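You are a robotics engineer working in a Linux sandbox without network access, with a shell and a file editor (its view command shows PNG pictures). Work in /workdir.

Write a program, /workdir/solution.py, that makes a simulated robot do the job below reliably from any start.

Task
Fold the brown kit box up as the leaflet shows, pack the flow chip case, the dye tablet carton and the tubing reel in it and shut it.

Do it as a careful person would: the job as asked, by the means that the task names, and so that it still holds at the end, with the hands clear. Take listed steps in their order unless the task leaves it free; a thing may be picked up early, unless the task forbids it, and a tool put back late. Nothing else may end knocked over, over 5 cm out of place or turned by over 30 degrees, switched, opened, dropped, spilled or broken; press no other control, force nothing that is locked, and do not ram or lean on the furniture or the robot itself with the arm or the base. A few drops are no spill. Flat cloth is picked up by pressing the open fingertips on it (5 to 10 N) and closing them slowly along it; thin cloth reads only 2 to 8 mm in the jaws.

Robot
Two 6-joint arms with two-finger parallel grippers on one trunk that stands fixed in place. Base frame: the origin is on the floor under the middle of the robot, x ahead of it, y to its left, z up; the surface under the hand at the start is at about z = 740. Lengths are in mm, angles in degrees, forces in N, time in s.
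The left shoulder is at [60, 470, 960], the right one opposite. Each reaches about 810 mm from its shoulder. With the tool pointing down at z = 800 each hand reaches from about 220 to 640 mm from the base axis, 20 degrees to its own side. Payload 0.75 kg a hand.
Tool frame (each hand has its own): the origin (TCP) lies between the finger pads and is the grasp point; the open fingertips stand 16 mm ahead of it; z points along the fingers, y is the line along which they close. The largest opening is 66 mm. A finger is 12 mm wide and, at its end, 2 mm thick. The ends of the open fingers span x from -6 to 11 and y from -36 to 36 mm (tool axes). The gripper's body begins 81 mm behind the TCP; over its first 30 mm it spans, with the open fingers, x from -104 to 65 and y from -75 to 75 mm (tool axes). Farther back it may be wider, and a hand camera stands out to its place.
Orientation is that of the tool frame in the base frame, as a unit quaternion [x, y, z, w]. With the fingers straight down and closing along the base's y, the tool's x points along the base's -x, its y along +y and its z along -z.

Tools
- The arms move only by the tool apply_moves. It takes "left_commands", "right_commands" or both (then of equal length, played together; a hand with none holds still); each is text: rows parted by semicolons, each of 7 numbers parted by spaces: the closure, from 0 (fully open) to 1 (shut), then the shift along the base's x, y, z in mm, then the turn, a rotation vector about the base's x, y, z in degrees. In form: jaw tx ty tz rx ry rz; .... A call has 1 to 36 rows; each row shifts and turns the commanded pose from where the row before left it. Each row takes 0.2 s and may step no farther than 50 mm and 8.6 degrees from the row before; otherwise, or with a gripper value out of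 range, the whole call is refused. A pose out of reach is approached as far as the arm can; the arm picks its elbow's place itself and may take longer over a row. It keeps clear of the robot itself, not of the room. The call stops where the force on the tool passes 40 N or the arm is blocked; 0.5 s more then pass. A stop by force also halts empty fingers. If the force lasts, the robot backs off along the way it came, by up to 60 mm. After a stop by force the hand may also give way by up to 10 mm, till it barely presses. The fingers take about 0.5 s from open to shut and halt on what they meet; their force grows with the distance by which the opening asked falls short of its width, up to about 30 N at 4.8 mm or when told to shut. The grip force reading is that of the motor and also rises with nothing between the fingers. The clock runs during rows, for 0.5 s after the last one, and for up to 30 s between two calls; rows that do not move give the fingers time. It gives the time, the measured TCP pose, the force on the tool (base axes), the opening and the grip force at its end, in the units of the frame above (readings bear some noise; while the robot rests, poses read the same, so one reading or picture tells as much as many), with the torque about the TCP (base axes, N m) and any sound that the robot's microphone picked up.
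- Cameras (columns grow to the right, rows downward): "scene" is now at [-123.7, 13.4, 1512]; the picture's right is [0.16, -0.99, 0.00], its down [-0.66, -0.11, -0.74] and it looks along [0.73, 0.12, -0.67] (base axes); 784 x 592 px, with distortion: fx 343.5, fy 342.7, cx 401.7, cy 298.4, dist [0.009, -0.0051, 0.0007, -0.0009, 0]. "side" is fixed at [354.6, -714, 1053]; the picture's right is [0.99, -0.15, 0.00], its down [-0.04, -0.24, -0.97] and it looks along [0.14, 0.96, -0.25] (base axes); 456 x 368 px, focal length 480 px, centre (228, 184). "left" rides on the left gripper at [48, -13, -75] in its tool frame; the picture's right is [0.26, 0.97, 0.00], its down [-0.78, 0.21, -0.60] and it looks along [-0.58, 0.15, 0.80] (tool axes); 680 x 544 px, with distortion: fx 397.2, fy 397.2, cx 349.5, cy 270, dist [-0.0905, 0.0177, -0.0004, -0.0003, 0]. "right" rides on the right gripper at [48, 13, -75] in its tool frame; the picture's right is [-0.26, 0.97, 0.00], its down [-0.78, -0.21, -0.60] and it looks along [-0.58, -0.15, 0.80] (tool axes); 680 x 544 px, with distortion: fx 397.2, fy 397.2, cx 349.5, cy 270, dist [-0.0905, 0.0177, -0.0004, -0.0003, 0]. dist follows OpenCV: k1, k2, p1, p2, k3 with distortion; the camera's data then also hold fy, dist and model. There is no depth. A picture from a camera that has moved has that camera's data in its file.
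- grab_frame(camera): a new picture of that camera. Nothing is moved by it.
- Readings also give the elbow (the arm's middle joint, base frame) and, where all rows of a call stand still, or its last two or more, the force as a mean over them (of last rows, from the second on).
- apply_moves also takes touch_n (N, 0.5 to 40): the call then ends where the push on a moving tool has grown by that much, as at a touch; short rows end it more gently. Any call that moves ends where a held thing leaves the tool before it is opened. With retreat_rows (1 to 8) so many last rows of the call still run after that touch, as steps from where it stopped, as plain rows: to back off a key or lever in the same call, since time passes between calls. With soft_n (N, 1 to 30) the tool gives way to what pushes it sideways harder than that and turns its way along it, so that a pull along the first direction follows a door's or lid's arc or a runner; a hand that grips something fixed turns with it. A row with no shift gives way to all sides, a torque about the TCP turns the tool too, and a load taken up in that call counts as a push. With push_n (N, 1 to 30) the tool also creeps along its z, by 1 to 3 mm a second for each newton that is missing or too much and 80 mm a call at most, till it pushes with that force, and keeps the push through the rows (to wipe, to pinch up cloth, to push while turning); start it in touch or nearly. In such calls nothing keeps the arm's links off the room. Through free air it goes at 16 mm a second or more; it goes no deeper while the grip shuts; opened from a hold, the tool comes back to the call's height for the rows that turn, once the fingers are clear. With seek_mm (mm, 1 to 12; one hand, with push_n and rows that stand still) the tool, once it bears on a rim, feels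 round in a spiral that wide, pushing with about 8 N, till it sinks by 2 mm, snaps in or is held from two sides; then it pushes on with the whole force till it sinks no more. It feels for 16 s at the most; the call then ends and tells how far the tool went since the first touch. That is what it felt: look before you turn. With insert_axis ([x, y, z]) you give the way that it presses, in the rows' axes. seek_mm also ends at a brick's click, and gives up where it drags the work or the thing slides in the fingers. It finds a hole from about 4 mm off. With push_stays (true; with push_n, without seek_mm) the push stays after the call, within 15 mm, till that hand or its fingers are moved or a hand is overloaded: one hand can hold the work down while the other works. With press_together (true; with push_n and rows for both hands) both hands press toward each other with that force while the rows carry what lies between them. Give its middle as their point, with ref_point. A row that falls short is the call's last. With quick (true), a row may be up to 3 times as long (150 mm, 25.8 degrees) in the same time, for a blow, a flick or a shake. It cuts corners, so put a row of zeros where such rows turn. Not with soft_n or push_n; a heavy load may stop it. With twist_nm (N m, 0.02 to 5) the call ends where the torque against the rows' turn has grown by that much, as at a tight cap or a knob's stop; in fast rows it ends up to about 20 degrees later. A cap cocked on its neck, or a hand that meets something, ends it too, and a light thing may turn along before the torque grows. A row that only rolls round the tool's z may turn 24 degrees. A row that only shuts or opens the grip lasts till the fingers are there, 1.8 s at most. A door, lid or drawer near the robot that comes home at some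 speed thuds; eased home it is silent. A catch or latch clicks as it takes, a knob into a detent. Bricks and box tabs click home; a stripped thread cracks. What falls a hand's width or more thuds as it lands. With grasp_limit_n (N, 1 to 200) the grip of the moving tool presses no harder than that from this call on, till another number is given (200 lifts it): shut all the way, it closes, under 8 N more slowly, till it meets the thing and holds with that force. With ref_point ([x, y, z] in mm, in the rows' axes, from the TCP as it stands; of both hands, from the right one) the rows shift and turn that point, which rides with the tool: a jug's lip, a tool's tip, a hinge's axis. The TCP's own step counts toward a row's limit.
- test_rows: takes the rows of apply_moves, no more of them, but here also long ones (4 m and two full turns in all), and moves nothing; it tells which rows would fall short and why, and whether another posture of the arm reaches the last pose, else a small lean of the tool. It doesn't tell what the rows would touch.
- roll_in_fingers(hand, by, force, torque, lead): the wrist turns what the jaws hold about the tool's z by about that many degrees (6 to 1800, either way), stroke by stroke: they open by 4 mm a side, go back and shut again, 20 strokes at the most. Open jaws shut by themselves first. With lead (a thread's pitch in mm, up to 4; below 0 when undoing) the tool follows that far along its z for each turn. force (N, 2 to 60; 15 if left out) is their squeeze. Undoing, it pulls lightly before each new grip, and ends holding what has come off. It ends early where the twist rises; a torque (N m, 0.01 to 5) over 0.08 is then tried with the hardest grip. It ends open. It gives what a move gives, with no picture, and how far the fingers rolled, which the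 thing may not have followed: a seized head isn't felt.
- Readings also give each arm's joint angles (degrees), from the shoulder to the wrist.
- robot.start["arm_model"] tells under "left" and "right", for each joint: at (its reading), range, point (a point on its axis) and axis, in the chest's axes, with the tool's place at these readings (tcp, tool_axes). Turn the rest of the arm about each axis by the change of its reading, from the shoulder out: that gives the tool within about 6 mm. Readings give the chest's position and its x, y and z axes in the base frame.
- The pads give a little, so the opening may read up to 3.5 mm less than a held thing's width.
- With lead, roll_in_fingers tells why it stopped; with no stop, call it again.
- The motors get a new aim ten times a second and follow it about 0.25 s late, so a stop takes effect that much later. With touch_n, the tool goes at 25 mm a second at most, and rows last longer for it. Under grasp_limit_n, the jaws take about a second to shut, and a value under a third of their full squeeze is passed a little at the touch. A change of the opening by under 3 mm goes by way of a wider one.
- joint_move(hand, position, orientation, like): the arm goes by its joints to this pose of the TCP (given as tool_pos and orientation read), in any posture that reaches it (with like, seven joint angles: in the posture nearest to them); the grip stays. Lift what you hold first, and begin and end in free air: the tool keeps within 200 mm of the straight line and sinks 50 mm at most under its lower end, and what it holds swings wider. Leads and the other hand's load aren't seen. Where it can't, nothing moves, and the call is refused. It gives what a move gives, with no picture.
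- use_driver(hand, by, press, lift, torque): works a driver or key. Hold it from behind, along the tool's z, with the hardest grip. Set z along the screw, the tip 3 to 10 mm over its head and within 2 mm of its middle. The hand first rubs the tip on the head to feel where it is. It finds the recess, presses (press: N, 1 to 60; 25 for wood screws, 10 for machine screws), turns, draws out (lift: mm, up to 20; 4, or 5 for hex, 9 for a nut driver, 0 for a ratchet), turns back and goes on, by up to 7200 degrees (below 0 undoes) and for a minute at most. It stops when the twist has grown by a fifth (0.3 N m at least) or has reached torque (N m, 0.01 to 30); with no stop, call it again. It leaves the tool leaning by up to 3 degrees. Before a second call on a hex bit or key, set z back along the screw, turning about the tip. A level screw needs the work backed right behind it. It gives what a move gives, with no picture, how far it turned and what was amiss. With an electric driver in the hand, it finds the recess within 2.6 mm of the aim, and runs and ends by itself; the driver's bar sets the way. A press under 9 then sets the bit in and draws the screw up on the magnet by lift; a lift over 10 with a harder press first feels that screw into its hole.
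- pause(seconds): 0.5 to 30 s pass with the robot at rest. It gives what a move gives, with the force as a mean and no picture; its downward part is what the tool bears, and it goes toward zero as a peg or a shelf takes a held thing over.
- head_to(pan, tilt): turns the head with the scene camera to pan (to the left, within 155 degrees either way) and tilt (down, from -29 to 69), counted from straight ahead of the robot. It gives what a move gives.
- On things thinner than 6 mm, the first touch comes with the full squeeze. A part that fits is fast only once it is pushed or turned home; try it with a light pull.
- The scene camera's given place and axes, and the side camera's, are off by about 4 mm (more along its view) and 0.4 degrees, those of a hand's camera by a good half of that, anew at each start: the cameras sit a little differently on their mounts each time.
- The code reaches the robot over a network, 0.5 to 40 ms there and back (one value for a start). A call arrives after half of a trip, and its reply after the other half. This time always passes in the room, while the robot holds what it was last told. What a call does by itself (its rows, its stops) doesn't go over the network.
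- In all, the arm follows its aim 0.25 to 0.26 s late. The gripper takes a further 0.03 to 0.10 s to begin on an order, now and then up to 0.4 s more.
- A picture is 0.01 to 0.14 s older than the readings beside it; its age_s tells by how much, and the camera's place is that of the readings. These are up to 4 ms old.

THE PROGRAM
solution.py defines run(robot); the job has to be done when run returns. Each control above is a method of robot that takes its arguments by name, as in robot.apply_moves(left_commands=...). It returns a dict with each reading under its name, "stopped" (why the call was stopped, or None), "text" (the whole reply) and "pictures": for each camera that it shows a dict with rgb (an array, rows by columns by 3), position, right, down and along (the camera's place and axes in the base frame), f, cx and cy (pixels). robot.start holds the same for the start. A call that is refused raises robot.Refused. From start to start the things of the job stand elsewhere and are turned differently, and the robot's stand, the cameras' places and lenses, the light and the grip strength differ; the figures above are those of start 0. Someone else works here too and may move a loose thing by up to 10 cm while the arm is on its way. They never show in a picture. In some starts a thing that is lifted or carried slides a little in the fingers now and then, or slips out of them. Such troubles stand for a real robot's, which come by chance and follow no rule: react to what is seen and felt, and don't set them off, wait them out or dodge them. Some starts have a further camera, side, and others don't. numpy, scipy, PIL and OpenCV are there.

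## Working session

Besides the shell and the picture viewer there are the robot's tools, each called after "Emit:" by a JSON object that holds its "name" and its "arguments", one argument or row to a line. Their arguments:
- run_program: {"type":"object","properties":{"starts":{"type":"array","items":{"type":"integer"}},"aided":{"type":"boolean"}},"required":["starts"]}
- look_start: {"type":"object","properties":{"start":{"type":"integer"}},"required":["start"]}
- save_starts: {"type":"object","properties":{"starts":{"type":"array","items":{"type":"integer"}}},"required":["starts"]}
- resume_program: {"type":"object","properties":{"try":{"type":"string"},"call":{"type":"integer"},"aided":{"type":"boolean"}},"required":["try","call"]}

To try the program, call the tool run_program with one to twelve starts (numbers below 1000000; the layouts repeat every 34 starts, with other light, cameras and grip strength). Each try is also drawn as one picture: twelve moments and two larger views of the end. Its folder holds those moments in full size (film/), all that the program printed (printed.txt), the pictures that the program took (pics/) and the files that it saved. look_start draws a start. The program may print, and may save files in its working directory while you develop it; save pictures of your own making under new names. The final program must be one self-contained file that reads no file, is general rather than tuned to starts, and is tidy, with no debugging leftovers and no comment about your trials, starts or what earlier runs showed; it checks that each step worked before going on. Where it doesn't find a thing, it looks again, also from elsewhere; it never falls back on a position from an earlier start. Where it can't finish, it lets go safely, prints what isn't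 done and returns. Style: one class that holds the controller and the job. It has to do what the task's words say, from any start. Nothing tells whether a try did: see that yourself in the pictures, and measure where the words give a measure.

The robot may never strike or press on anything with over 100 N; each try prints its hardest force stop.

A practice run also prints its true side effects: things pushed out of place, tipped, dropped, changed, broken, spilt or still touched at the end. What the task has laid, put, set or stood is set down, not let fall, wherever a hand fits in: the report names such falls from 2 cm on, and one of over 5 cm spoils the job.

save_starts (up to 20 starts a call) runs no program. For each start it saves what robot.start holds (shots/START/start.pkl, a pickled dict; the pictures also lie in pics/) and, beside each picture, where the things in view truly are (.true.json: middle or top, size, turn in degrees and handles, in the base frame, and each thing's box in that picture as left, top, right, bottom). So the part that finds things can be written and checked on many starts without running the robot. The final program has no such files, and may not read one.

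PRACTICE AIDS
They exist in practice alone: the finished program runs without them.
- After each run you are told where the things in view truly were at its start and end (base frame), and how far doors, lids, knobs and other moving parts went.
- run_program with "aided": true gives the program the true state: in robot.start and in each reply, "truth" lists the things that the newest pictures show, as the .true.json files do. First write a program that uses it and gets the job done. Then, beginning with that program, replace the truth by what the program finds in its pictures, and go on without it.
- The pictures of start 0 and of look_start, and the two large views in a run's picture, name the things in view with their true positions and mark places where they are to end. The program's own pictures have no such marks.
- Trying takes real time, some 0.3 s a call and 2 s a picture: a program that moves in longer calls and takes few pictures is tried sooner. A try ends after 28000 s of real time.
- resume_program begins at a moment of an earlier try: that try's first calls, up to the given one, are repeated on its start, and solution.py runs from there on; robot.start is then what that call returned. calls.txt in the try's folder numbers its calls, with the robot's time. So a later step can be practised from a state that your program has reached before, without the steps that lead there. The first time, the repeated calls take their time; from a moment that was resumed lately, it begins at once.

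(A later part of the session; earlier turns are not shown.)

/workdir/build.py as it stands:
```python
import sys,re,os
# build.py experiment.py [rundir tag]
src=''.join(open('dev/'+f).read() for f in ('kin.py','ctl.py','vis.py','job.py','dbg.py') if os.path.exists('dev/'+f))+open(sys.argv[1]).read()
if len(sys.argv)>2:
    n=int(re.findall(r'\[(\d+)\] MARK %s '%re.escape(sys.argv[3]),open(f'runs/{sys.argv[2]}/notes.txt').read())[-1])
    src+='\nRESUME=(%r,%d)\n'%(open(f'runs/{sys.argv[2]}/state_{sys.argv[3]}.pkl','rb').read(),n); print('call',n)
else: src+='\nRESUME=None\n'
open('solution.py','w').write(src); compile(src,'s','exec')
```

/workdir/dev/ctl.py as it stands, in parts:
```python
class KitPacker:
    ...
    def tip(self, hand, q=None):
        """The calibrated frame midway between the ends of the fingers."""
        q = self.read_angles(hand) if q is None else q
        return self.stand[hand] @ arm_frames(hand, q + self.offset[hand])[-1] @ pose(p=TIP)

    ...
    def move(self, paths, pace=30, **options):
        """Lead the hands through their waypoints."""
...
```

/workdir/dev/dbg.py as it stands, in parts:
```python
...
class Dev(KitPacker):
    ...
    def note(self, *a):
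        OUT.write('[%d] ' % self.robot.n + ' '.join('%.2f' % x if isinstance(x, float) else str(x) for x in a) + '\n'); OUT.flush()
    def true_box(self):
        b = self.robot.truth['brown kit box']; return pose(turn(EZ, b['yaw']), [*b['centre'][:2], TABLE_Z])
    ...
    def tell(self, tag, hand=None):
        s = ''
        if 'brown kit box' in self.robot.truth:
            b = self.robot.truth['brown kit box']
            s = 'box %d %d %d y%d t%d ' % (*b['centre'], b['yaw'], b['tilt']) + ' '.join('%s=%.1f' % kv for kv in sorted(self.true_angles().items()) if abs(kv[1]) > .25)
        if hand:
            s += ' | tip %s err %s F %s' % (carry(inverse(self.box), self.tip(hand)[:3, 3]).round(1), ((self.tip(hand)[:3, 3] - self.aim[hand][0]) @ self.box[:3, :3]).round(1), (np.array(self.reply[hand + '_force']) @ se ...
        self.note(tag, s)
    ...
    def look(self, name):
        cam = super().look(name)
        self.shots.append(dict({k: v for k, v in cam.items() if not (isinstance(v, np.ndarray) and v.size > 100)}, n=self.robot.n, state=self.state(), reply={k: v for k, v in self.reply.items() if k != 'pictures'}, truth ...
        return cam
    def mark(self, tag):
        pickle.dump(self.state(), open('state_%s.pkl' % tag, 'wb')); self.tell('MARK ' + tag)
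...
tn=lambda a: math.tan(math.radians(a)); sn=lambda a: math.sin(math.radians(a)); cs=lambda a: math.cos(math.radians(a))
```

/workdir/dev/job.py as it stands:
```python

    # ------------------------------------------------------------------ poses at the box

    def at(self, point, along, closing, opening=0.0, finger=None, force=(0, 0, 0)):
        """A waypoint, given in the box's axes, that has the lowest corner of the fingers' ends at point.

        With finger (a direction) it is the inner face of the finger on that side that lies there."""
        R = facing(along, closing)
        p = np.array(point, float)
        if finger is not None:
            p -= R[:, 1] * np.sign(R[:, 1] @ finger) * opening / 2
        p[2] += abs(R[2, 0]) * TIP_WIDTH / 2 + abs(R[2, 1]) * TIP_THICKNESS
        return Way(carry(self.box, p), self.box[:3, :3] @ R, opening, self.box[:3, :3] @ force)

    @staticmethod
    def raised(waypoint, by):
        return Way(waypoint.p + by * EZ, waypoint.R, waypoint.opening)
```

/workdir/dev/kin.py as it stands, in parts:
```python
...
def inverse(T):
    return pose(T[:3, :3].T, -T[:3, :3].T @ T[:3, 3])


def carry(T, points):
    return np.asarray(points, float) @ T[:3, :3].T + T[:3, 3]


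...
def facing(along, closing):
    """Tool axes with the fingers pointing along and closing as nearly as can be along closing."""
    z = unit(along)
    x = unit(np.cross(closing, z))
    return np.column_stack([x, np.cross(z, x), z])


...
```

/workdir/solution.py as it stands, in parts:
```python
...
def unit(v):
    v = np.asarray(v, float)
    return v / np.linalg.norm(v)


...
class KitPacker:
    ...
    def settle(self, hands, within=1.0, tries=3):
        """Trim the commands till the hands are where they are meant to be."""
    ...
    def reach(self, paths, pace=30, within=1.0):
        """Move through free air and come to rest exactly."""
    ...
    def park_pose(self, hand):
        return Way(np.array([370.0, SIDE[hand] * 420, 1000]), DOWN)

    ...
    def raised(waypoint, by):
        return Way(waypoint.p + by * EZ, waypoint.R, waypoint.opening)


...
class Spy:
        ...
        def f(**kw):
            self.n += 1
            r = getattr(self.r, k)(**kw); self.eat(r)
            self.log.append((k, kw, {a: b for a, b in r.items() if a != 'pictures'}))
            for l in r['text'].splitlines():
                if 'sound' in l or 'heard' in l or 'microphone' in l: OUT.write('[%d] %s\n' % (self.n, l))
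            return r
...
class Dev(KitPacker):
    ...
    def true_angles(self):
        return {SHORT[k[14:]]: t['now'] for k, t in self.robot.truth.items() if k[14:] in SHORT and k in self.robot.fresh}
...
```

```bash
cd /workdir; cat runs/011_start2/notes.txt; ls runs/011_start2/pics | grep png | tail -5
```

```text
[46] above box 409 7 741 y-174 t0  | tip [   0.1 -105.6   15.4] err [ 0.1 -0.6  0.9] F [-2.4 -1.2 -0.9]
[47] hold box 409 8 742 y-174 t0 top=0.3 | tip [   0.6 -106.5    7.2] err [ 0.6 -1.5  0.8] F [-2.2 -0.8 18.8]
[47] tilt 25 10 3 0
[49] above box 409 8 742 y-174 t0 top=0.3 | tip [   0.1 -191.2    7.2] err [0.1 0.8 0.4] F [ 0.8 -1.3 -0.1]
[50] down box 409 8 742 y-174 t0 top=0.3 | tip [  -0.4 -189.5    0.6] err [-0.4  2.5  0.8] F [ 2.8 -6.3  7.2]
[51] in4 box 409 8 742 y-174 t0 top=0.4 | tip [  -1.9 -184.5    0.3] err [-1.9 -0.5  0.5] F [ 2.2 -6.9  5. ]
[52] in box 409 8 742 y-174 t0 top=0.4 | tip [  -2.9 -184.     0.3] err [-2.9  0.   0.4] F [  3.  -12.4   6.6]
[54] up1 box 409 8 742 y-174 t0 top=0.4 | tip [  -3.  -183.9    0.4] err [-3.   0.1 -1.5] F [-1.  -9.3 -2.1]
[55] up3 box 409 7 742 y-174 t0 inner=0.9 top=1.5 | tip [  -2.9 -183.8    2.6] err [-2.9  0.2 -1.2] F [ -2.  -10.5  -2. ]
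[56] up5 box 409 7 742 y-174 t0 inner=1.4 top=2.1 | tip [  -2.8 -183.6    3.4] err [-2.8  0.4 -2.4] F [ -2.3 -10.   -2.1]
[57] up7 box 409 7 742 y-174 t0 inner=1.2 top=1.7 | tip [   9.  -169.5   11.1] err [ 9.  14.5  3.3] F [-1.7  0.7 -2.1]
[58] up9 box 409 7 742 y-174 t0 inner=1.2 top=1.7 | tip [   9.3 -169.9   12.1] err [ 9.3 14.1  2.2] F [-0.8  1.5 -2.2]
[59] up12 box 409 7 742 y-174 t0 inner=1.2 top=1.7 | tip [   9.7 -170.    14.8] err [ 9.7 14.   2. ] F [-0.3  0.5 -1.6]
[60] tilt 25 10 15 0
[61] above box 409 7 742 y-174 t0 inner=1.2 top=1.7 | tip [  -0.6 -192.1    5.8] err [-0.6 -0.1 -1.1] F [1.9 0.2 1.7]
[62] down box 409 7 742 y-174 t0 inner=1.2 top=1.7 | tip [  -2.4 -190.8    0.4] err [-2.4  1.2  0.6] F [ 2.  -3.3  8. ]
[63] in4 box 409 7 742 y-174 t0 inner=1.2 top=1.7 | tip [  -3.7 -187.7    0.5] err [-3.7 -3.7  0.6] F [  3.1 -11.   13.3]
[64] in box 409 7 742 y-174 t0 inner=1.0 top=1.6 | tip [  -3.7 -183.4    0.5] err [-3.7  0.6  0.6] F [ 2.1 -9.8  4.2]
[66] up box 409 7 742 y-174 t0 inner=10.0 top=11.2 | tip [  -1.2 -180.4   17. ] err [-1.2  3.6  1.1] F [-4.2 -2.5 -2.7]
[67] MARK lift box 409 7 742 y-174 t0 inner=10.0 top=11.3
057_scene.png
070_left.png
083_left.png
085_left.png
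```

```bash
cd /workdir && cat > e5.py <<'E'
def experiment(d):
    d.look('left')
    W=lambda a,r=40,tilt=50: d.at((0,-131-r*cs(a)-2*sn(a),max(0,r*sn(a)-2*cs(a))),(0,tn(tilt),-1),(0,-1,0),0)
    def wait():
        for s in (1,3,10):
            d.reply=d.robot.pause(seconds=s); d.tell(' wait%d'%s)
    d.move({'left':[W(22,44,45)]},4); d.tell('under','left')
    for a in (30,45,60,90):
        d.move({'left':[W(b) for b in range(20,a+1,5)]},5); d.tell('to%d'%a,'left')
        d.move({'left':[W(b) for b in range(a,4,-10)]+[W(5)]},10); d.tell('back','left'); wait()
    d.look('side')
    d.move({'left':[W(b) for b in range(20,91,5)]},5); d.tell('to90','left')
    d.reply=d.robot.pause(seconds=20); d.tell('held20','left')
    d.move({'left':[W(b) for b in range(90,4,-10)]+[W(5)]},10); d.tell('back','left'); wait()
    d.mark('end')
E
python3 build.py e5.py 011_start2 lift; tail -3 runs/011_start2/calls.txt; head -3 runs/011_start2/calls.txt
```

```text
call 67
65 146.6 s grab_frame
66 147.7 s apply_moves
67 147.7 s grab_frame
1 2.0 s apply_moves
2 2.8 s joint_move
3 3.6 s joint_move
```

Emit:
{"name": "resume_program", "arguments": {
  "try": "011_start2",
  "call": 67,
  "aided": true
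}}

```text
start 2: the program ran to its end; ended at 273 s after 29 calls; force stops 0; side effects: kitbox front is still touched; picture: runs/012_start2/film.png
truly, at the start (base frame, mm): brown kit box middle [409.0, 7.0, 741.0], turned -174.0 degrees; flow chip case middle [539.0, 295.0, 749.0], turned 75.0 degrees; brown kit box inside top [409.0, 6.0, 743.0], turned -174.0 degrees; dye tablet carton middle [351.0, 259.0, 749.0], turned 76.0 degrees; tubing reel middle [324.0, -370.0, 749.0], turned -8.0 degrees; brown kit box right back ear middle [312.0, -105.0, 741.0], turned to 0.0 degrees (shut 90.0, open 0.0); brown kit box right lid wing middle [333.0, -204.0, 741.0], turned to 0.0 degrees (shut 90.0, open 0.0); brown kit box back wall middle [419.0, -95.0, 741.0], turned to -0.0 degrees (shut 90.0, open 0.0); brown kit box lid middle [429.0, -191.0, 741.0], turned to 0.0 degrees (shut 90.0, open 0.0); brown kit box right side middle [302.0, -4.0, 741.0], turned to -0.0 degrees (shut 90.0, open 0.0); brown kit box inner wall middle [393.0, 166.0, 741.0], turned to -0.0 degrees (shut 90.0, open 0.0); brown kit box lid flap middle [438.0, -283.0, 741.0], turned to 0.0 degrees (shut 90.0, open 0.0); brown kit box wall top middle [395.0, 138.0, 741.0], turned to -0.0 degrees (shut 90.0, open 0.0); brown kit box left back ear middle [525.0, -83.0, 741.0], turned to 0.0 degrees (shut 90.0, open 0.0); brown kit box left lid wing middle [525.0, -185.0, 741.0], turned to 0.0 degrees (shut 90.0, open 0.0); brown kit box front wall middle [398.0, 109.0, 741.0], turned to -0.0 degrees (shut 90.0, open 0.0)
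truly, at the end (base frame, mm): brown kit box middle [409.0, 5.0, 742.0], turned -176.0 degrees; flow chip case middle [539.0, 295.0, 749.0], turned 75.0 degrees; brown kit box inside top [409.0, 3.0, 743.0], turned -176.0 degrees; dye tablet carton middle [349.0, 249.0, 749.0], turned 74.0 degrees; tubing reel middle [324.0, -370.0, 749.0], turned -8.0 degrees; brown kit box front wall middle [401.0, 107.0, 741.0], turned to -0.0 degrees (shut 90.0, open 0.0); brown kit box inner wall middle [397.0, 157.0, 761.0], turned to 22.5 degrees (shut 90.0, open 0.0); brown kit box wall top middle [399.0, 135.0, 743.0], turned to 19.8 degrees (shut 90.0, open 0.0); brown kit box right front ear middle [294.0, 99.0, 742.0], turned to 0.1 degrees (shut 90.0, open 0.0); brown kit box left front ear middle [508.0, 115.0, 742.0], turned to 0.1 degrees (shut 90.0, open 0.0); brown kit box right side middle [302.0, -4.0, 742.0], turned to 0.0 degrees (shut 90.0, open 0.0); brown kit box left side middle [516.0, 13.0, 742.0], turned to 0.0 degrees (shut 90.0, open 0.0); brown kit box back wall middle [417.0, -97.0, 742.0], turned to -0.2 degrees (shut 90.0, open 0.0); brown kit box right back ear middle [310.0, -105.0, 742.0], turned to -0.0 degrees (shut 90.0, open 0.0); brown kit box left back ear middle [524.0, -88.0, 742.0], turned to -0.0 degrees (shut 90.0, open 0.0); brown kit box lid middle [425.0, -194.0, 742.0], turned to 0.1 degrees (shut 90.0, open 0.0)
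truly, parts that move: brown kit box right back ear turns from 90 (shut) to 0 (open) degrees: 0 at the start, 0 to 0 on the way, -0 at the end; brown kit box right lid wing turns from 90 (shut) to 0 (open) degrees: 0 at the start, 0 to 0 on the way, 0 at the end; brown kit box back wall turns from 90 (shut) to 0 (open) degrees: -0 at the start, -0.2 to -0 on the way, -0.2 at the end; brown kit box lid turns from 90 (shut) to 0 (open) degrees: 0 at the start, 0 to 0.1 on the way, 0.1 at the end; brown kit box right side turns from 90 (shut) to 0 (open) degrees: -0 at the start, -0 to -0 on the way, 0 at the end; brown kit box inner wall turns from 90 (shut) to 0 (open) degrees: -0 at the start, -0.1 to 43.6 on the way, 22.5 at the end; brown kit box lid flap turns from 90 (shut) to 0 (open) degrees: 0 at the start, 0 to 0 on the way, 0 at the end; brown kit box wall top turns from 90 (shut) to 0 (open) degrees: -0 at the start, -0 to 38 on the way, 19.8 at the end
```

```bash
cd /workdir; cat runs/012_start2/notes.txt | cut -c1-170
```

```text
[69] under box 409 7 742 y-174 t0 inner=7.6 top=7.9 | tip [  -1.6 -181.1   11.7] err [-1.6 -8.5 -4.4] F [ 2.  -7.3  2.5]
[70] to30 box 409 7 742 y-174 t0 inner=6.9 top=7.3 | tip [  -2.5 -180.9   10.3] err [ -2.5 -14.3  -9.5] F [  1.6 -11.7  -1.6]
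[71] back box 409 7 742 y-175 t0 inner=1.6 top=2.2 | tip [  -2.6 -181.7    1.1] err [ -2.6 -10.6  -1.9] F [  3.7 -12.2   5.5]
[72]  wait1 box 409 7 742 y-175 t0 inner=1.6 top=2.2
[73]  wait3 box 409 7 742 y-175 t0 inner=1.6 top=2.2
[74]  wait10 box 409 6 742 y-175 t0 inner=1.6 top=2.2
[75] to45 box 409 6 742 y-175 t0 inner=12.9 top=13.1 | tip [  -3.7 -176.5   20.2] err [ -3.7 -15.8  -8.2] F [  3.4 -12.5   0.8]
[76] back box 409 6 742 y-175 t0 inner=1.8 top=2.3 | tip [  -4.1 -180.5    1.1] err [-4.1 -9.4 -1.9] F [ 0.4 -7.1  4.3]
[77]  wait1 box 409 6 742 y-175 t0 inner=1.8 top=2.3
[78]  wait3 box 409 6 742 y-175 t0 inner=1.8 top=2.3
[79]  wait10 box 409 6 742 y-175 t0 inner=1.8 top=2.3
[80] to60 box 409 5 742 y-176 t0 inner=27.7 top=18.6 | tip [  -7.6 -163.6   31.5] err [ -7.6 -10.9  -3.7] F [ 1.2 -7.2  1.4]
[81] back box 409 5 742 y-176 t0 inner=7.6 top=2.7 | tip [  -1.9 -177.1    1.7] err [-1.9 -6.1 -1.3] F [ 2.5 -7.   5.9]
[82]  wait1 box 409 5 742 y-176 t0 inner=7.3 top=2.4
[83]  wait3 box 409 5 742 y-176 t0 inner=7.2 top=2.3
[84]  wait10 box 409 5 742 y-176 t0 inner=7.2 top=2.4
[85] to90 box 409 5 742 y-176 t0 inner=43.6 top=32.6 | tip [  -4.4 -140.7   37.3] err [-4.4 -7.7 -4.2] F [ 0.6 -5.2  0.5]
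[86] back box 409 5 742 y-176 t0 inner=19.3 top=13.4 | tip [   1.7 -170.3    3.1] err [1.7 0.8 0.1] F [ 1.1 -0.5  3. ]
[87]  wait1 box 409 5 742 y-176 t0 inner=19.3 top=13.4
[88]  wait3 box 409 5 742 y-176 t0 inner=19.3 top=13.4
[89]  wait10 box 409 5 742 y-176 t0 inner=19.3 top=13.4
[91] to90 box 409 5 742 y-176 t0 inner=42.7 top=34.3 | tip [  -3.2 -140.2   37.6] err [-3.2 -7.2 -4. ] F [ 2.7 -5.4  0.2]
[92] held20 box 409 5 742 y-176 t0 inner=42.7 top=38.0 | tip [  -4.  -137.5   38.2] err [-4.  -4.5 -3.4] F [ 1.4 -3.4  0.3]
[93] back box 409 5 742 y-176 t0 inner=22.5 top=19.8 | tip [   1.  -169.4    3.7] err [1.  1.6 0.7] F [ 0.9 -1.3  2. ]
[94]  wait1 box 409 5 742 y-176 t0 inner=22.5 top=19.8
[95]  wait3 box 409 5 742 y-176 t0 inner=22.5 top=19.8
[96]  wait10 box 409 5 742 y-176 t0 inner=22.5 top=19.8
[96] MARK end box 409 5 742 y-176 t0 inner=22.5 top=19.8
```

```bash
cd /workdir
cat > e6.py <<'E'
def pinching(closing, along):
    y=unit(closing); x=unit(np.cross(y,along)); return np.column_stack([x,y,np.cross(x,y)])
def side(d,hand,other,s,v,tilt,lean,hold,flip):
    H=lambda f:d.at(hold[0],hold[1],hold[2],60,force=(0,0,-f))
    d.reach({other:[d.raised(H(0),120),d.raised(H(0),8)]},within=3)
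    d.move({other:[H(0),H(22)]},4); d.tell('hold',other)
    n=np.array([s*cs(tilt),0,-sn(tilt)]); R=pinching(n*flip,(0,tn(lean),-1))
    W=lambda r,z,f=(0,0): d.at((s*(81.5+r),v,z),R[:,2],R[:,1],40,finger=n,force=(-s*f[0],0,f[1]))
    d.reach({hand:[W(58,120),W(58,6)]},within=2); d.tell('above',hand)
    d.move({hand:[W(58,-1),W(58,-1,(0,-1))]},3); d.tell('down',hand)
    d.move({hand:[W(51.2,-1,(0,-1)),W(51.2,-1,(5,-1)),W(51.2,-1,(9,-1))]},3); d.tell('in',hand)
    d.look(hand)
    A=lambda a,f=9: W(51.2*cs(a),51.2*sn(a),(f*cs(a),-f*sn(a)+2))
    for a in (8,20,35,50):
        d.move({hand:[A(a-5),A(a)]},5); d.tell('a%d'%a,hand)
    def S(a):
        if a<90-tilt: return W(51.2*cs(a)+1.5*sn(a)-14*sn(tilt),max(1,1.5+51.2*sn(a)-1.5*cs(a)-14*cs(tilt)))
        return W(37*cs(a)+1.5*sn(a),1.5+37*sn(a)-1.5*cs(a))
    d.move({hand:[A(50,0),W(45,42),W(58,25),W(58,5)]},8); d.tell('off',hand)
    if d.true_angles().get('side+' if s>0 else 'side-',0)>10:
        lo=20
        for a in (90,105,120,135):
            d.move({hand:[S(b) for b in range(lo,a+1,5)]},6); d.tell('to%d'%a,hand)
            d.settle([hand],1.5,1); d.tell(' settled',hand); d.trim[hand]*=0
            lo=a-50
            d.move({hand:[S(b) for b in range(a,lo-1,-10)]},10); d.tell(' back',hand)
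            if a==120: d.reply=d.robot.pause(seconds=10); d.tell(' wait')
            if d.true_angles().get('side+' if s>0 else 'side-',0)>84: break
    d.look(hand); d.look('scene')
    d.move({hand:[d.raised(d.aim[hand],100),d.park_pose(hand)]},30)
    d.move({other:[H(0),d.raised(H(0),120),d.park_pose(other)]},30)
def experiment(d):
    side(d,'left','right',-1,-50,15,35,((10,-10,3),(0,-1,-1),(1,0,0)),1)
    d.mark('far')
    side(d,'right','left',1,30,15,0,((-10,-10,3),(0,1,-1),(-1,0,0)),1)
    d.look('scene'); d.mark('near')
E
python3 build.py e6.py 010_start2 cal
cat > dry.py <<'E'
# dry run of solution.py against an ideal kinematic robot
import sys,pickle,runpy,os,numpy as np
os.makedirs('/tmp/dry',exist_ok=True)
run=sys.argv[1]; shots,log=pickle.load(open(f'runs/{run}/log.pkl','rb'))
src=open('solution.py').read(); os.chdir('/tmp/dry')
G={}; exec(compile(src,'solution.py','exec'),G)
class R:
    Refused=Exception
    start=[l[2] for l in log if 'left_tool_pos' in l[2]][-1]
    def __getattr__(s,k): return lambda **kw: dict(s.start,stopped=None,text='')
D=G['Dev']; D.read_angles=lambda s,h: s.posture[h] if h in s.posture else np.zeros(6)+30
D.look=lambda s,n: None; D.learn_lag=lambda s,h:None; D.true_angles=lambda s:{'side+':20,'side-':20}
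G['run'](R()); print(open('notes.txt').read()[-700:])
E
python3 dry.py 010_start2
```

```text
call 42
F [4.6 3.5 2.8]
[78]  settled box 407 8 741 y-174 t0 side+=20.0 side-=20.0 | tip [45. 30. 40.] err [ 0. -0.  0.] F [4.6 3.5 2.8]
[79]  back box 407 8 741 y-174 t0 side+=20.0 side-=20.0 | tip [77.5 30.  41.3] err [-0. -0.  0.] F [4.6 3.5 2.8]
[80]  wait box 407 8 741 y-174 t0 side+=20.0 side-=20.0
[81] to135 box 407 8 741 y-174 t0 side+=20.0 side-=20.0 | tip [37.1 30.  34.4] err [-0. -0.  0.] F [4.6 3.5 2.8]
[81]  settled box 407 8 741 y-174 t0 side+=20.0 side-=20.0 | tip [37.1 30.  34.4] err [-0. -0.  0.] F [4.6 3.5 2.8]
[82]  back box 407 8 741 y-174 t0 side+=20.0 side-=20.0 | tip [66.9 30.  43.9] err [-0. -0.  0.] F [4.6 3.5 2.8]
[84] MARK near box 407 8 741 y-174 t0 side+=20.0 side-=20.0
```

```bash
cd /workdir && python3 - <<'E'
s=open('e6.py').read()
s=s.replace("((10,-10,3),(0,-1,-1),(1,0,0))","((20,15,3),(0,-tn(35),-1),(1,0,0))").replace("1,30,15,0,((-10,-10,3),(0,1,-1),(-1,0,0))","1,45,15,-15,((-20,-30,3),(0,tn(35),-1),(-1,0,0))")
open('e6.py','w').write(s)
E
python3 build.py e6.py 010_start2 cal; python3 dry.py 010_start2 | tail -2
```

```text
call 42
[84] MARK near box 407 8 741 y-174 t0 side+=20.0 side-=20.0
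```

Emit:
{"name": "resume_program", "arguments": {
  "try": "010_start2",
  "call": 42,
  "aided": true
}}

```text
start 2: the program ran to its end; ended at 183 s after 36 calls; force stops 0; side effects: none; picture: runs/013_start2/film.png
truly, at the start (base frame, mm): brown kit box middle [409.0, 7.0, 741.0], turned -174.0 degrees; flow chip case middle [539.0, 295.0, 749.0], turned 75.0 degrees; brown kit box inside top [409.0, 6.0, 743.0], turned -174.0 degrees; dye tablet carton middle [351.0, 259.0, 749.0], turned 76.0 degrees; tubing reel middle [324.0, -370.0, 749.0], turned -8.0 degrees; brown kit box right back ear middle [312.0, -105.0, 741.0], turned to 0.0 degrees (shut 90.0, open 0.0); brown kit box right lid wing middle [333.0, -204.0, 741.0], turned to 0.0 degrees (shut 90.0, open 0.0); brown kit box back wall middle [419.0, -95.0, 741.0], turned to -0.0 degrees (shut 90.0, open 0.0); brown kit box lid middle [429.0, -191.0, 741.0], turned to 0.0 degrees (shut 90.0, open 0.0); brown kit box right side middle [302.0, -4.0, 741.0], turned to -0.0 degrees (shut 90.0, open 0.0); brown kit box inner wall middle [393.0, 166.0, 741.0], turned to -0.0 degrees (shut 90.0, open 0.0); brown kit box lid flap middle [438.0, -283.0, 741.0], turned to 0.0 degrees (shut 90.0, open 0.0); brown kit box wall top middle [395.0, 138.0, 741.0], turned to -0.0 degrees (shut 90.0, open 0.0); brown kit box left back ear middle [525.0, -83.0, 741.0], turned to 0.0 degrees (shut 90.0, open 0.0); brown kit box left lid wing middle [525.0, -185.0, 741.0], turned to 0.0 degrees (shut 90.0, open 0.0); brown kit box front wall middle [398.0, 109.0, 741.0], turned to -0.0 degrees (shut 90.0, open 0.0)
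truly, at the end (base frame, mm): brown kit box middle [405.0, 10.0, 742.0], turned -173.0 degrees; flow chip case middle [539.0, 295.0, 749.0], turned 75.0 degrees; brown kit box inside top [406.0, 9.0, 743.0], turned -173.0 degrees; dye tablet carton middle [351.0, 259.0, 749.0], turned 76.0 degrees; tubing reel middle [324.0, -370.0, 749.0], turned -8.0 degrees; brown kit box lid flap middle [442.0, -279.0, 741.0], turned to -0.0 degrees (shut 90.0, open 0.0); brown kit box right lid wing middle [335.0, -202.0, 742.0], turned to 0.0 degrees (shut 90.0, open 0.0); brown kit box lid middle [430.0, -187.0, 741.0], turned to 0.0 degrees (shut 90.0, open 0.0); brown kit box inner wall middle [385.0, 169.0, 742.0], turned to -0.0 degrees (shut 90.0, open 0.0); brown kit box wall top middle [389.0, 141.0, 742.0], turned to -0.0 degrees (shut 90.0, open 0.0); brown kit box left lid wing middle [527.0, -178.0, 742.0], turned to 0.0 degrees (shut 90.0, open 0.0); brown kit box front wall middle [393.0, 112.0, 742.0], turned to 0.0 degrees (shut 90.0, open 0.0); brown kit box left front ear middle [499.0, 126.0, 743.0], turned to -0.0 degrees (shut 90.0, open 0.0); brown kit box right back ear middle [312.0, -104.0, 742.0], turned to 0.1 degrees (shut 90.0, open 0.0); brown kit box back wall middle [418.0, -91.0, 742.0], turned to -0.0 degrees (shut 90.0, open 0.0); brown kit box right front ear middle [286.0, 99.0, 742.0], turned to 0.0 degrees (shut 90.0, open 0.0)
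truly, parts that move: brown kit box right back ear turns from 90 (shut) to 0 (open) degrees: 0 at the start, 0 to 0.1 on the way, 0.1 at the end; brown kit box right lid wing turns from 90 (shut) to 0 (open) degrees: 0 at the start, 0 to 0 on the way, 0 at the end; brown kit box back wall turns from 90 (shut) to 0 (open) degrees: -0 at the start, -0 to 0.1 on the way, -0 at the end; brown kit box lid turns from 90 (shut) to 0 (open) degrees: 0 at the start, -0.1 to 0 on the way, 0 at the end; brown kit box right side turns from 90 (shut) to 0 (open) degrees: -0 at the start, -0 to 2 on the way, 0.1 at the end; brown kit box inner wall turns from 90 (shut) to 0 (open) degrees: -0 at the start, -0 to -0 on the way, -0 at the end; brown kit box lid flap turns from 90 (shut) to 0 (open) degrees: 0 at the start, 0 to 0 on the way, -0 at the end; brown kit box wall top turns from 90 (shut) to 0 (open) degrees: -0 at the start, -0 to -0 on the way, -0 at the end
```

```bash
cd /workdir; cat runs/013_start2/notes.txt | cut -c1-170
```

```text
[45] hold box 408 8 741 y-174 t0  | tip [19.9 13.8  6.4] err [-0.1 -1.2  0.7] F [ 1.7  2.5 22.5]
[49] above box 408 8 741 y-174 t0  | tip [-118.6  -51.9   12. ] err [ 1.6 -1.9 -2.4] F [ 2.1 -0.9 -0.4]
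[50] down box 408 8 741 y-174 t0  | tip [-122.3  -49.8   13.8] err [-2.1  0.2  6.4] F [ 1.2 -0.3 -0.2]
[51] in box 408 8 741 y-174 t0  | tip [-113.4  -52.7    9.6] err [ 0.  -2.7  2.2] F [-10.9   3.2  -0.7]
[53] a8 box 408 8 741 y-174 t0 side-=8.3 | tip [-112.4  -53.6   16.9] err [ 0.5 -3.6  1.3] F [-11.1   2.2  -3.1]
[54] a20 box 406 9 741 y-173 t0 side-=13.9 | tip [-108.7  -56.6   21.9] err [ 1.6 -6.6 -4. ] F [-12.4   1.1  -3.9]
[55] a35 box 406 10 741 y-173 t0 side-=2.7 | tip [-77.9 -40.   29.7] err [26.2 10.  -8.1] F [-4.2  2.8 -2.5]
[56] a50 box 406 10 741 y-173 t0 side-=2.7 | tip [-73.  -44.6  38.8] err [22.1  5.4 -8.8] F [-2.8  2.9 -1.2]
[57] off box 406 10 741 y-173 t0 side-=2.7 | tip [-120.9  -48.2   21.1] err [-0.8  1.8  7.7] F [ 3.7 -3.3  0.6]
[61] MARK far box 406 10 741 y-173 t0 
[63] hold box 406 10 741 y-173 t0 side-=2.7 | tip [-22.4 -28.7   6.3] err [-2.4  1.3  0.5] F [-2.   3.6 16.6]
[65] above box 406 10 741 y-173 t0 side-=2.7 | tip [120.5  45.8  11.9] err [ 0.4  0.8 -1. ] F [0.5 1.7 1.7]
[66] down box 406 10 741 y-173 t0 side-=2.7 | tip [121.   44.    7.6] err [ 0.8 -1.   1.7] F [ 5.6  8.9 12.2]
[67] in box 405 10 741 y-173 t0 side-=2.7 | tip [114.   43.    7.9] err [ 0.6 -2.   2. ] F [11.2  3.8  9.1]
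[69] a8 box 406 10 741 y-173 t0 side+=2.0 side-=2.7 | tip [114.   42.9   9.3] err [ 1.1 -2.1 -4.8] F [ 7.  -0.6 -2. ]
[70] a20 box 406 10 741 y-173 t0 side-=2.7 | tip [93.1 52.9 23.9] err [-17.2   7.9  -0.5] F [ 0.1 -0.1 -1. ]
[71] a35 box 406 10 741 y-173 t0 side-=2.8 | tip [92.9 52.4 32.9] err [-11.3   7.4  -3.4] F [-1.  -0.6 -1.4]
[72] a50 box 406 10 741 y-173 t0 side-=2.8 | tip [88.6 52.8 38.7] err [-6.5  7.8 -7.4] F [ 1.1 -0.1 -2.2]
[73] off box 406 10 741 y-173 t0 side-=2.8 | tip [121.1  42.   10.3] err [ 0.9 -3.  -1.6] F [-0.2  0.2 -0.2]
[78] MARK near box 405 10 742 y-173 t0 
```

```bash
cd /workdir && cat > e7.py <<'E'
def pinching(closing, along):
    y=unit(closing); x=unit(np.cross(y,along)); return np.column_stack([x,y,np.cross(x,y)])
def experiment(d):
    H=lambda f:d.at((40,-100,3),(-tn(25),-tn(35),-1),(1,-.3,0),force=(0,0,-f))
    d.reach({'right':[d.raised(H(0),100),d.raised(H(0),8)]},within=50)
    d.move({'right':[H(0),H(25)]},4); d.tell('hold','right')
    first=True
    for face,tilt,lean,F in (('in',15,0,4),('in',15,0,10),('in',30,0,4),('in',30,0,10),('in',30,0,18),('in',5,0,5),('in',15,20,4),('in',15,20,10),('out',35,0,4),('out',35,0,10),('out',43,0,4),('out',43,0,10),('side',35,0,4),('side',35,0,10)):
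        n=np.array([0,-cs(tilt),-sn(tilt)])
        R=pinching(n,(-tn(lean),0,-1)) if face!='side' else facing((0,tn(tilt),-1),(-1,0,0))
        op=30 if face=='in' else 0
        dv=carry(inverse(d.box),d.true_box()[:3,3])[1]-2
        W=lambda v,z,f=(0,0,0): d.at((-68,v+dv,z),R[:,2],R[:,1],op,finger=n,force=f)
        T=lambda: ((d.tip('left')[:3,3]-W(-182.9,0).p)@d.box[:3,:3])[1:].round(1)
        Fo=lambda:(np.array(d.reply['left_force'])@d.box[:3,:3])[1:].round(0)
        ang=lambda: round(d.true_angles().get('inner',0)+d.true_angles().get('top',0),1)
        d.reach({'left':[W(-190,30),W(-190,6)]},within=50)
        if first: d.look('left'); first=False
        d.move({'left':[W(-190,-1),W(-190,-1,(0,0,-1))]},4); s=[ang(),'down',T(),Fo()]
        d.move({'left':[W(-183,-1),W(-183,-1,(0,4,0)),W(-183,-1,(0,F,0))]},3); s+=['in',T(),Fo(),ang()]
        d.move({'left':[W(-183,6,(0,F,0))]},3); s+=['up',T(),Fo(),ang()]
        d.move({'left':[W(-181,15,(0,F,0))]},3); s+=['up',T(),Fo(),ang()]
        d.move({'left':[W(-183,15),W(-192,15),W(-192,30)]},10); s+=['off',ang()]
        d.note(face,tilt,lean,F,*s)
        if ang()>.3: d.move({'left':[W(-172,30),W(-172,3),W(-172,3,(0,0,-5)),W(-172,30)]},10)
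E
python3 build.py e7.py 010_start2 cal; python3 dry.py 010_start2 | tail -2
```

```text
call 42
```

Emit:
{"name": "resume_program", "arguments": {
  "try": "010_start2",
  "call": 42,
  "aided": true
}}

```text
start 2: the program ran to its end; ended at 263 s after 95 calls; force stops 0; side effects: kitbox front is still touched; picture: runs/014_start2/film.png
truly, at the start (base frame, mm): brown kit box middle [409.0, 7.0, 741.0], turned -174.0 degrees; flow chip case middle [539.0, 295.0, 749.0], turned 75.0 degrees; brown kit box inside top [409.0, 6.0, 743.0], turned -174.0 degrees; dye tablet carton middle [351.0, 259.0, 749.0], turned 76.0 degrees; tubing reel middle [324.0, -370.0, 749.0], turned -8.0 degrees; brown kit box right back ear middle [312.0, -105.0, 741.0], turned to 0.0 degrees (shut 90.0, open 0.0); brown kit box right lid wing middle [333.0, -204.0, 741.0], turned to 0.0 degrees (shut 90.0, open 0.0); brown kit box back wall middle [419.0, -95.0, 741.0], turned to -0.0 degrees (shut 90.0, open 0.0); brown kit box lid middle [429.0, -191.0, 741.0], turned to 0.0 degrees (shut 90.0, open 0.0); brown kit box right side middle [302.0, -4.0, 741.0], turned to -0.0 degrees (shut 90.0, open 0.0); brown kit box inner wall middle [393.0, 166.0, 741.0], turned to -0.0 degrees (shut 90.0, open 0.0); brown kit box lid flap middle [438.0, -283.0, 741.0], turned to 0.0 degrees (shut 90.0, open 0.0); brown kit box wall top middle [395.0, 138.0, 741.0], turned to -0.0 degrees (shut 90.0, open 0.0); brown kit box left back ear middle [525.0, -83.0, 741.0], turned to 0.0 degrees (shut 90.0, open 0.0); brown kit box left lid wing middle [525.0, -185.0, 741.0], turned to 0.0 degrees (shut 90.0, open 0.0); brown kit box front wall middle [398.0, 109.0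, 741.0], turned to -0.0 degrees (shut 90.0, open 0.0)
truly, at the end (base frame, mm): brown kit box middle [396.0, -4.0, 742.0], turned 177.0 degrees; flow chip case middle [539.0, 295.0, 749.0], turned 75.0 degrees; brown kit box inside top [396.0, -6.0, 743.0], turned 177.0 degrees; dye tablet carton middle [351.0, 259.0, 749.0], turned 76.0 degrees; tubing reel middle [324.0, -370.0, 749.0], turned -8.0 degrees; brown kit box front wall middle [402.0, 98.0, 741.0], turned to 0.1 degrees (shut 90.0, open 0.0); brown kit box wall top middle [404.0, 127.0, 741.0], turned to 0.6 degrees (shut 90.0, open 0.0); brown kit box right front ear middle [296.0, 105.0, 742.0], turned to 0.3 degrees (shut 90.0, open 0.0); brown kit box inner wall middle [406.0, 155.0, 742.0], turned to -0.6 degrees (shut 90.0, open 0.0); brown kit box right side middle [289.0, 2.0, 742.0], turned to 0.1 degrees (shut 90.0, open 0.0); brown kit box left front ear middle [509.0, 92.0, 742.0], turned to 0.4 degrees (shut 90.0, open 0.0); brown kit box left side middle [503.0, -10.0, 742.0], turned to 0.3 degrees (shut 90.0, open 0.0); brown kit box back wall middle [390.0, -106.0, 742.0], turned to -0.5 degrees (shut 90.0, open 0.0); brown kit box right back ear middle [283.0, -99.0, 742.0], turned to -0.0 degrees (shut 90.0, open 0.0); brown kit box left back ear middle [497.0, -112.0, 742.0], turned to -0.0 degrees (shut 90.0, open 0.0); brown kit box lid middle [384.0, -203.0, 742.0], turned to 0.2 degrees (shut 90.0, open 0.0)
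truly, parts that move: brown kit box right back ear turns from 90 (shut) to 0 (open) degrees: 0 at the start, 0 to 0 on the way, -0 at the end; brown kit box right lid wing turns from 90 (shut) to 0 (open) degrees: 0 at the start, 0 to 0 on the way, 0 at the end; brown kit box back wall turns from 90 (shut) to 0 (open) degrees: -0 at the start, -0.6 to -0 on the way, -0.5 at the end; brown kit box lid turns from 90 (shut) to 0 (open) degrees: 0 at the start, 0 to 0.2 on the way, 0.2 at the end; brown kit box right side turns from 90 (shut) to 0 (open) degrees: -0 at the start, -0 to 0.1 on the way, 0.1 at the end; brown kit box inner wall turns from 90 (shut) to 0 (open) degrees: -0 at the start, -0.6 to 2.2 on the way, -0.6 at the end; brown kit box lid flap turns from 90 (shut) to 0 (open) degrees: 0 at the start, 0 to 0 on the way, 0 at the end; brown kit box wall top turns from 90 (shut) to 0 (open) degrees: -0 at the start, -0 to 2.7 on the way, 0.6 at the end
```

```bash
cd /workdir; cat runs/014_start2/notes.txt | tr -s ' ' | cut -c1-200
```

```text
[44] hold box 409 8 742 y-174 t0 | tip [ 42. -101. 7.1] err [ 2. -1. 0.8] F [-2.8 -3. 20.3]
[51] in 15 0 4 0.30 down [-6.8 0.2] [-4. 8.] in [1.5 0.7] [-5. 3.] 0.20 up [1.3 3.3] [-2. -3.] 3.50 up [ 9. 13.8] [ 1. -2.] 2.00 off 2.00
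[58] in 15 0 10 0.00 down [-8.5 0.4] [-2. 4.] in [3.2 1. ] [-7. 1.] 0.10 up [3.8 5.1] [-5. -2.] 4.90 up [21. 16.9] [ 0. -2.] 1.50 off 1.50
[65] in 30 0 4 0.00 down [-2.7 1. ] [1. 2.] in [2.4 0.9] [-3. 1.] 0.10 up [8.9 5.8] [ 2. -2.] 0.20 up [ 9.3 15.4] [ 1. -2.] 0.20 off 0.20
[71] in 30 0 10 0.20 down [-6.7 0.5] [-4. 6.] in [1.5 0.5] [-7. 0.] 0.10 up [4. 4.9] [-4. -2.] 3.40 up [19.5 16.1] [-1. -2.] 2.30 off 2.30
[78] in 30 0 18 0.00 down [-5.6 0.5] [-3. 4.] in [10.5 1.6] [-9. 0.] 0.20 up [29.7 9.4] [ 0. -1.] 0.80 up [31.8 21.1] [-0. -2.] 0.80 off 0.80
[85] in 5 0 5 0.00 down [-10.9 0.1] [-5. 9.] in [6.6 0.4] [-3. 1.] 0.10 up [6.3 2. ] [ 0. -2.] 0.40 up [ 9.8 12.4] [-0. -2.] 0.40 off 0.40
[92] in 15 20 4 0.10 down [-7.1 0.8] [-3. 6.] in [4.9 1.2] [-3. 1.] 0.10 up [7.6 5.3] [-0. -2.] 0.60 up [ 9. 13.9] [-1. -1.] 0.60 off 0.60
[99] in 15 20 10 0.10 down [-7.6 0.9] [-2. 8.] in [6.6 1.4] [-9. 2.] 0.10 up [7.2 4.2] [-4. -2.] 3.00 up [22.5 18. ] [-0. -2.] 2.40 off 2.40
[106] out 35 0 4 0.10 down [-6.7 -0.3] [-2. 5.] in [4.8 0.6] [-4. 0.] 0.10 up [6.1 4.8] [ 1. -3.] 0.10 up [ 7.2 12.3] [ 0. -2.] 0.10 off 0.10
[112] out 35 0 10 0.10 down [-7.4 -0.5] [-2. 2.] in [5.4 0.7] [-7. 1.] 0.30 up [17.1 7.8] [ 1. -1.] 0.70 up [17.5 14.6] [-0. -1.] 0.70 off 0.70
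[119] out 43 0 4 0.10 down [-8.4 0.3] [-0. 1.] in [5. 0.6] [-2. 2.] 0.10 up [6.6 5.1] [ 0. -1.] 0.10 up [ 8.5 14.6] [ 1. -2.] 0.10 off 0.10
[125] out 43 0 10 0.10 down [-5. -0.2] [-2. 3.] in [5.8 0.7] [-7. 1.] 0.30 up [16.8 7.2] [-0. -2.] 0.20 up [17.2 15.6] [ 0. -2.] 0.20 off 0.20
[131] side 35 0 4 0.20 down [-7.4 1. ] [-2. 2.] in [8.6 1.8] [-1. 1.] 0.20 up [8.6 5. ] [ 1. -2.] 0.10 up [ 7.8 12.5] [-1. -1.] 0.10 off 0.10
[137] side 35 0 10 0.10 down [-6.1 0.9] [-4. 7.] in [10. 2.3] [-5. 2.] 0.00 up [16.2 7.8] [ 1. -1.] 0.00 up [16.7 15.9] [ 0. -1.] 0.00 off 0.00
```

```bash
cd /workdir && ls runs/013_start2/pics | grep png | tail -8; ls runs/011_start2/pics | grep png | tail -3; cat mont.py
```

```text
058_scene.png
070_left.png
077_left.png
078_scene.png
089_right.png
096_right.png
097_scene.png
101_scene.png
070_left.png
083_left.png
085_left.png
import sys
from PIL import Image
# mont.py out cols scale files[:x0,y0,x1,y1][@rot]
out,cols,sc=sys.argv[1],int(sys.argv[2]),float(sys.argv[3])
ims=[]
for f in sys.argv[4:]:
    rot=0
    if '@' in f: f,r=f.split('@'); rot=int(r)
    c=None
    if ':' in f: f,c=f.split(':'); c=tuple(map(int,c.split(',')))
    im=Image.open(f).convert('RGB')
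    if c: im=im.crop(c)
    if rot: im=im.rotate(rot,expand=True)
    ims.append(im.resize((int(im.width*sc),int(im.height*sc)),Image.LANCZOS))
w=max(i.width for i in ims);h=max(i.height for i in ims)
W=Image.new('RGB',(w*cols,h*((len(ims)+cols-1)//cols)))
for i,im in enumerate(ims): W.paste(im,(w*(i%cols),h*(i//cols)))
W.save(out)
```

```bash
cd /workdir && C=:240,110,480,270; python3 mont.py /tmp/m.png 2 2.5 runs/013_start2/pics/070_left.png$C runs/013_start2/pics/089_right.png$C runs/011_start2/pics/070_left.png$C runs/011_start2/pics/085_left.png$C
```

```text
(no output)
```

View /tmp/m.png

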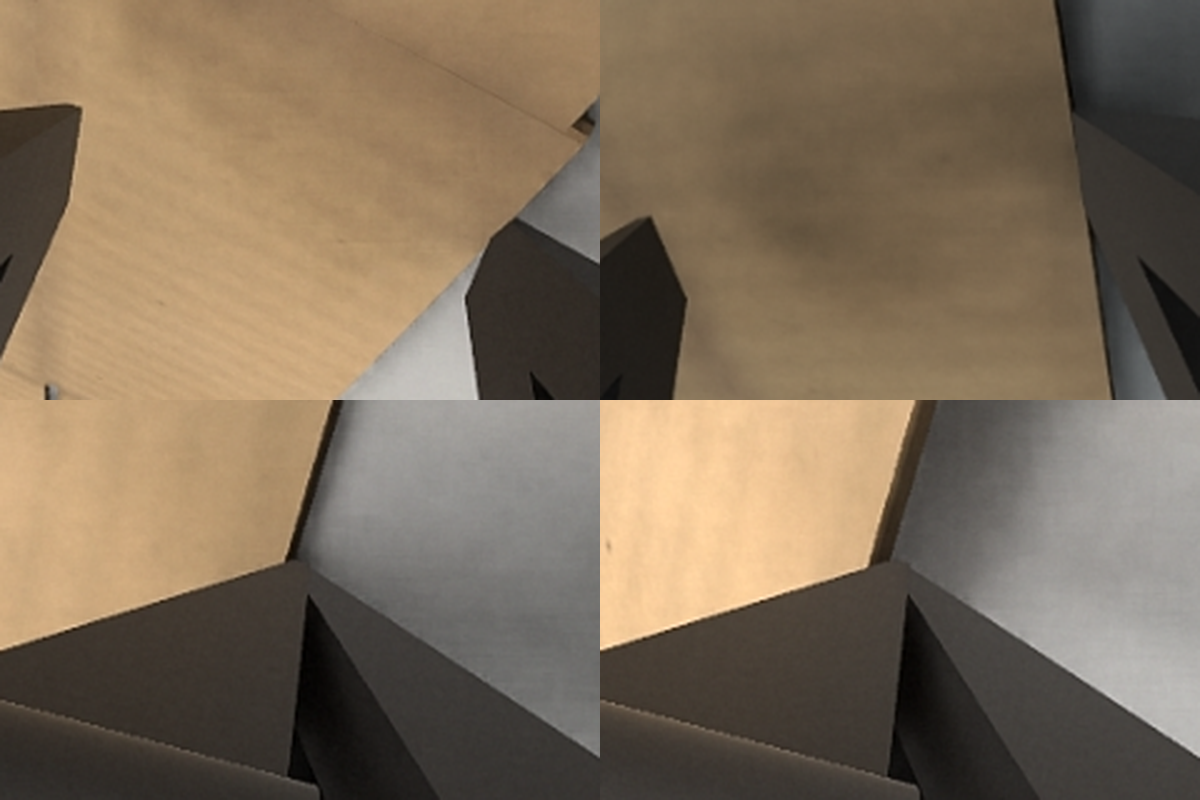

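```bash
cd /workdir && cat > e8.py <<'E'
def pinching(closing, along):
    y=unit(closing); x=unit(np.cross(y,along)); return np.column_stack([x,y,np.cross(x,y)])
def experiment(d):
    H=lambda f:d.at((-30,-20,3),(0,tn(35),-1),(-1,0,0),60,force=(0,0,-f))
    d.reach({'left':[d.raised(H(0),100),d.raised(H(0),8)]},within=50)
    d.move({'left':[H(0),H(30)]},4); d.tell('hold','left')
    h='right'
    for tilt,lean,F in ((15,0,10),(15,0,10),(15,-25,10),(15,-25,10),(0,0,10),(15,0,5),(15,0,16)):
        n=np.array([cs(tilt),0,-sn(tilt)])
        R=pinching(n,(0,tn(lean),-1))
        du=carry(inverse(d.box),d.true_box()[:3,3])[0]
        W=lambda r,z,f=(0,0): d.at((81.5+r+du,25,z),R[:,2],R[:,1],30,finger=n,force=(-f[0],0,f[1]))
        T=lambda: ((d.tip(h)[:3,3]-W(51.2,0).p)@d.box[:3,:3])[::2].round(1)
        Fo=lambda:(np.array(d.reply[h+'_force'])@d.box[:3,:3])[::2].round(0)
        ang=lambda: d.true_angles().get('side+',0.)
        d.reach({h:[W(58,60),W(58,6)]},within=50)
        d.move({h:[W(58,-1),W(58,-1,(0,-1))]},4); s=['down',T(),Fo()]
        d.move({h:[W(51,-1),W(51,-1,(4,0)),W(51,-1,(F,0))]},3); d.look(h); s+=['in',T(),Fo(),ang()]
        d.note(tilt,lean,F,du,*s)
        for z in (2,4,5,6,7,8,10,12,14,16,18,20,23,26,30):
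            a=math.degrees(math.asin(z/51))
            d.move({h:[W(51*cs(a),z,(F*cs(a),-F*sn(a)))]},3); d.note('  ',z,T(),Fo(),ang(),'lag',T()[1]-51.2*sn(ang()))
            if T()[1]-51.2*sn(ang())>4: break
        d.move({h:[W(51,z),W(60,z),W(60,35)]},10); d.note('off',ang())
        if ang()>5: d.move({h:[W(35,45),W(42,3),W(42,3,(0,-6)),W(42,30)]},10); d.note('flat',ang())
E
python3 build.py e8.py 010_start2 cal; python3 dry.py 010_start2 | tail -3
```

```text
call 42
[169] off 20
[170] flat 20
```

Emit:
{"name": "resume_program", "arguments": {
  "try": "010_start2",
  "call": 42,
  "aided": true
}}

```text
start 2: the program ran to its end; ended at 216 s after 95 calls; force stops 0; side effects: kitbox is still touched; picture: runs/015_start2/film.png
truly, at the start (base frame, mm): brown kit box middle [409.0, 7.0, 741.0], turned -174.0 degrees; flow chip case middle [539.0, 295.0, 749.0], turned 75.0 degrees; brown kit box inside top [409.0, 6.0, 743.0], turned -174.0 degrees; dye tablet carton middle [351.0, 259.0, 749.0], turned 76.0 degrees; tubing reel middle [324.0, -370.0, 749.0], turned -8.0 degrees; brown kit box right back ear middle [312.0, -105.0, 741.0], turned to 0.0 degrees (shut 90.0, open 0.0); brown kit box right lid wing middle [333.0, -204.0, 741.0], turned to 0.0 degrees (shut 90.0, open 0.0); brown kit box back wall middle [419.0, -95.0, 741.0], turned to -0.0 degrees (shut 90.0, open 0.0); brown kit box lid middle [429.0, -191.0, 741.0], turned to 0.0 degrees (shut 90.0, open 0.0); brown kit box right side middle [302.0, -4.0, 741.0], turned to -0.0 degrees (shut 90.0, open 0.0); brown kit box inner wall middle [393.0, 166.0, 741.0], turned to -0.0 degrees (shut 90.0, open 0.0); brown kit box lid flap middle [438.0, -283.0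, 741.0], turned to 0.0 degrees (shut 90.0, open 0.0); brown kit box wall top middle [395.0, 138.0, 741.0], turned to -0.0 degrees (shut 90.0, open 0.0); brown kit box left back ear middle [525.0, -83.0, 741.0], turned to 0.0 degrees (shut 90.0, open 0.0); brown kit box left lid wing middle [525.0, -185.0, 741.0], turned to 0.0 degrees (shut 90.0, open 0.0); brown kit box front wall middle [398.0, 109.0, 741.0], turned to -0.0 degrees (shut 90.0, open 0.0)
truly, at the end (base frame, mm): brown kit box middle [412.0, 7.0, 741.0], turned -173.0 degrees; flow chip case middle [539.0, 295.0, 749.0], turned 75.0 degrees; brown kit box inside top [413.0, 5.0, 743.0], turned -173.0 degrees; dye tablet carton middle [351.0, 259.0, 749.0], turned 76.0 degrees; tubing reel middle [324.0, -370.0, 749.0], turned -8.0 degrees; brown kit box right side middle [306.0, -6.0, 741.0], turned to 0.0 degrees (shut 90.0, open 0.0); brown kit box front wall middle [400.0, 108.0, 742.0], turned to 0.0 degrees (shut 90.0, open 0.0); brown kit box left side middle [519.0, 20.0, 742.0], turned to 0.1 degrees (shut 90.0, open 0.0); brown kit box right back ear middle [319.0, -107.0, 742.0], turned to 0.1 degrees (shut 90.0, open 0.0); brown kit box left front ear middle [506.0, 122.0, 742.0], turned to 0.0 degrees (shut 90.0, open 0.0); brown kit box wall top middle [396.0, 137.0, 742.0], turned to -0.0 degrees (shut 90.0, open 0.0); brown kit box right front ear middle [294.0, 95.0, 742.0], turned to 0.0 degrees (shut 90.0, open 0.0); brown kit box back wall middle [425.0, -95.0, 741.0], turned to 0.0 degrees (shut 90.0, open 0.0); brown kit box inner wall middle [393.0, 165.0, 742.0], turned to -0.0 degrees (shut 90.0, open 0.0); brown kit box left back ear middle [531.0, -81.0, 742.0], turned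 to 0.1 degrees (shut 90.0, open 0.0); brown kit box right lid wing middle [342.0, -206.0, 742.0], turned to -0.0 degrees (shut 90.0, open 0.0)
truly, parts that move: brown kit box right back ear turns from 90 (shut) to 0 (open) degrees: 0 at the start, 0 to 0.1 on the way, 0.1 at the end; brown kit box right lid wing turns from 90 (shut) to 0 (open) degrees: 0 at the start, 0 to 0 on the way, -0 at the end; brown kit box back wall turns from 90 (shut) to 0 (open) degrees: -0 at the start, -0 to -0 on the way, 0 at the end; brown kit box lid turns from 90 (shut) to 0 (open) degrees: 0 at the start, 0 to 0 on the way, -0 at the end; brown kit box right side turns from 90 (shut) to 0 (open) degrees: -0 at the start, -0 to 11.9 on the way, 0 at the end; brown kit box inner wall turns from 90 (shut) to 0 (open) degrees: -0 at the start, -0 to -0 on the way, -0 at the end; brown kit box lid flap turns from 90 (shut) to 0 (open) degrees: 0 at the start, 0 to 0 on the way, 0 at the end; brown kit box wall top turns from 90 (shut) to 0 (open) degrees: -0 at the start, -0 to -0 on the way, -0 at the end
```

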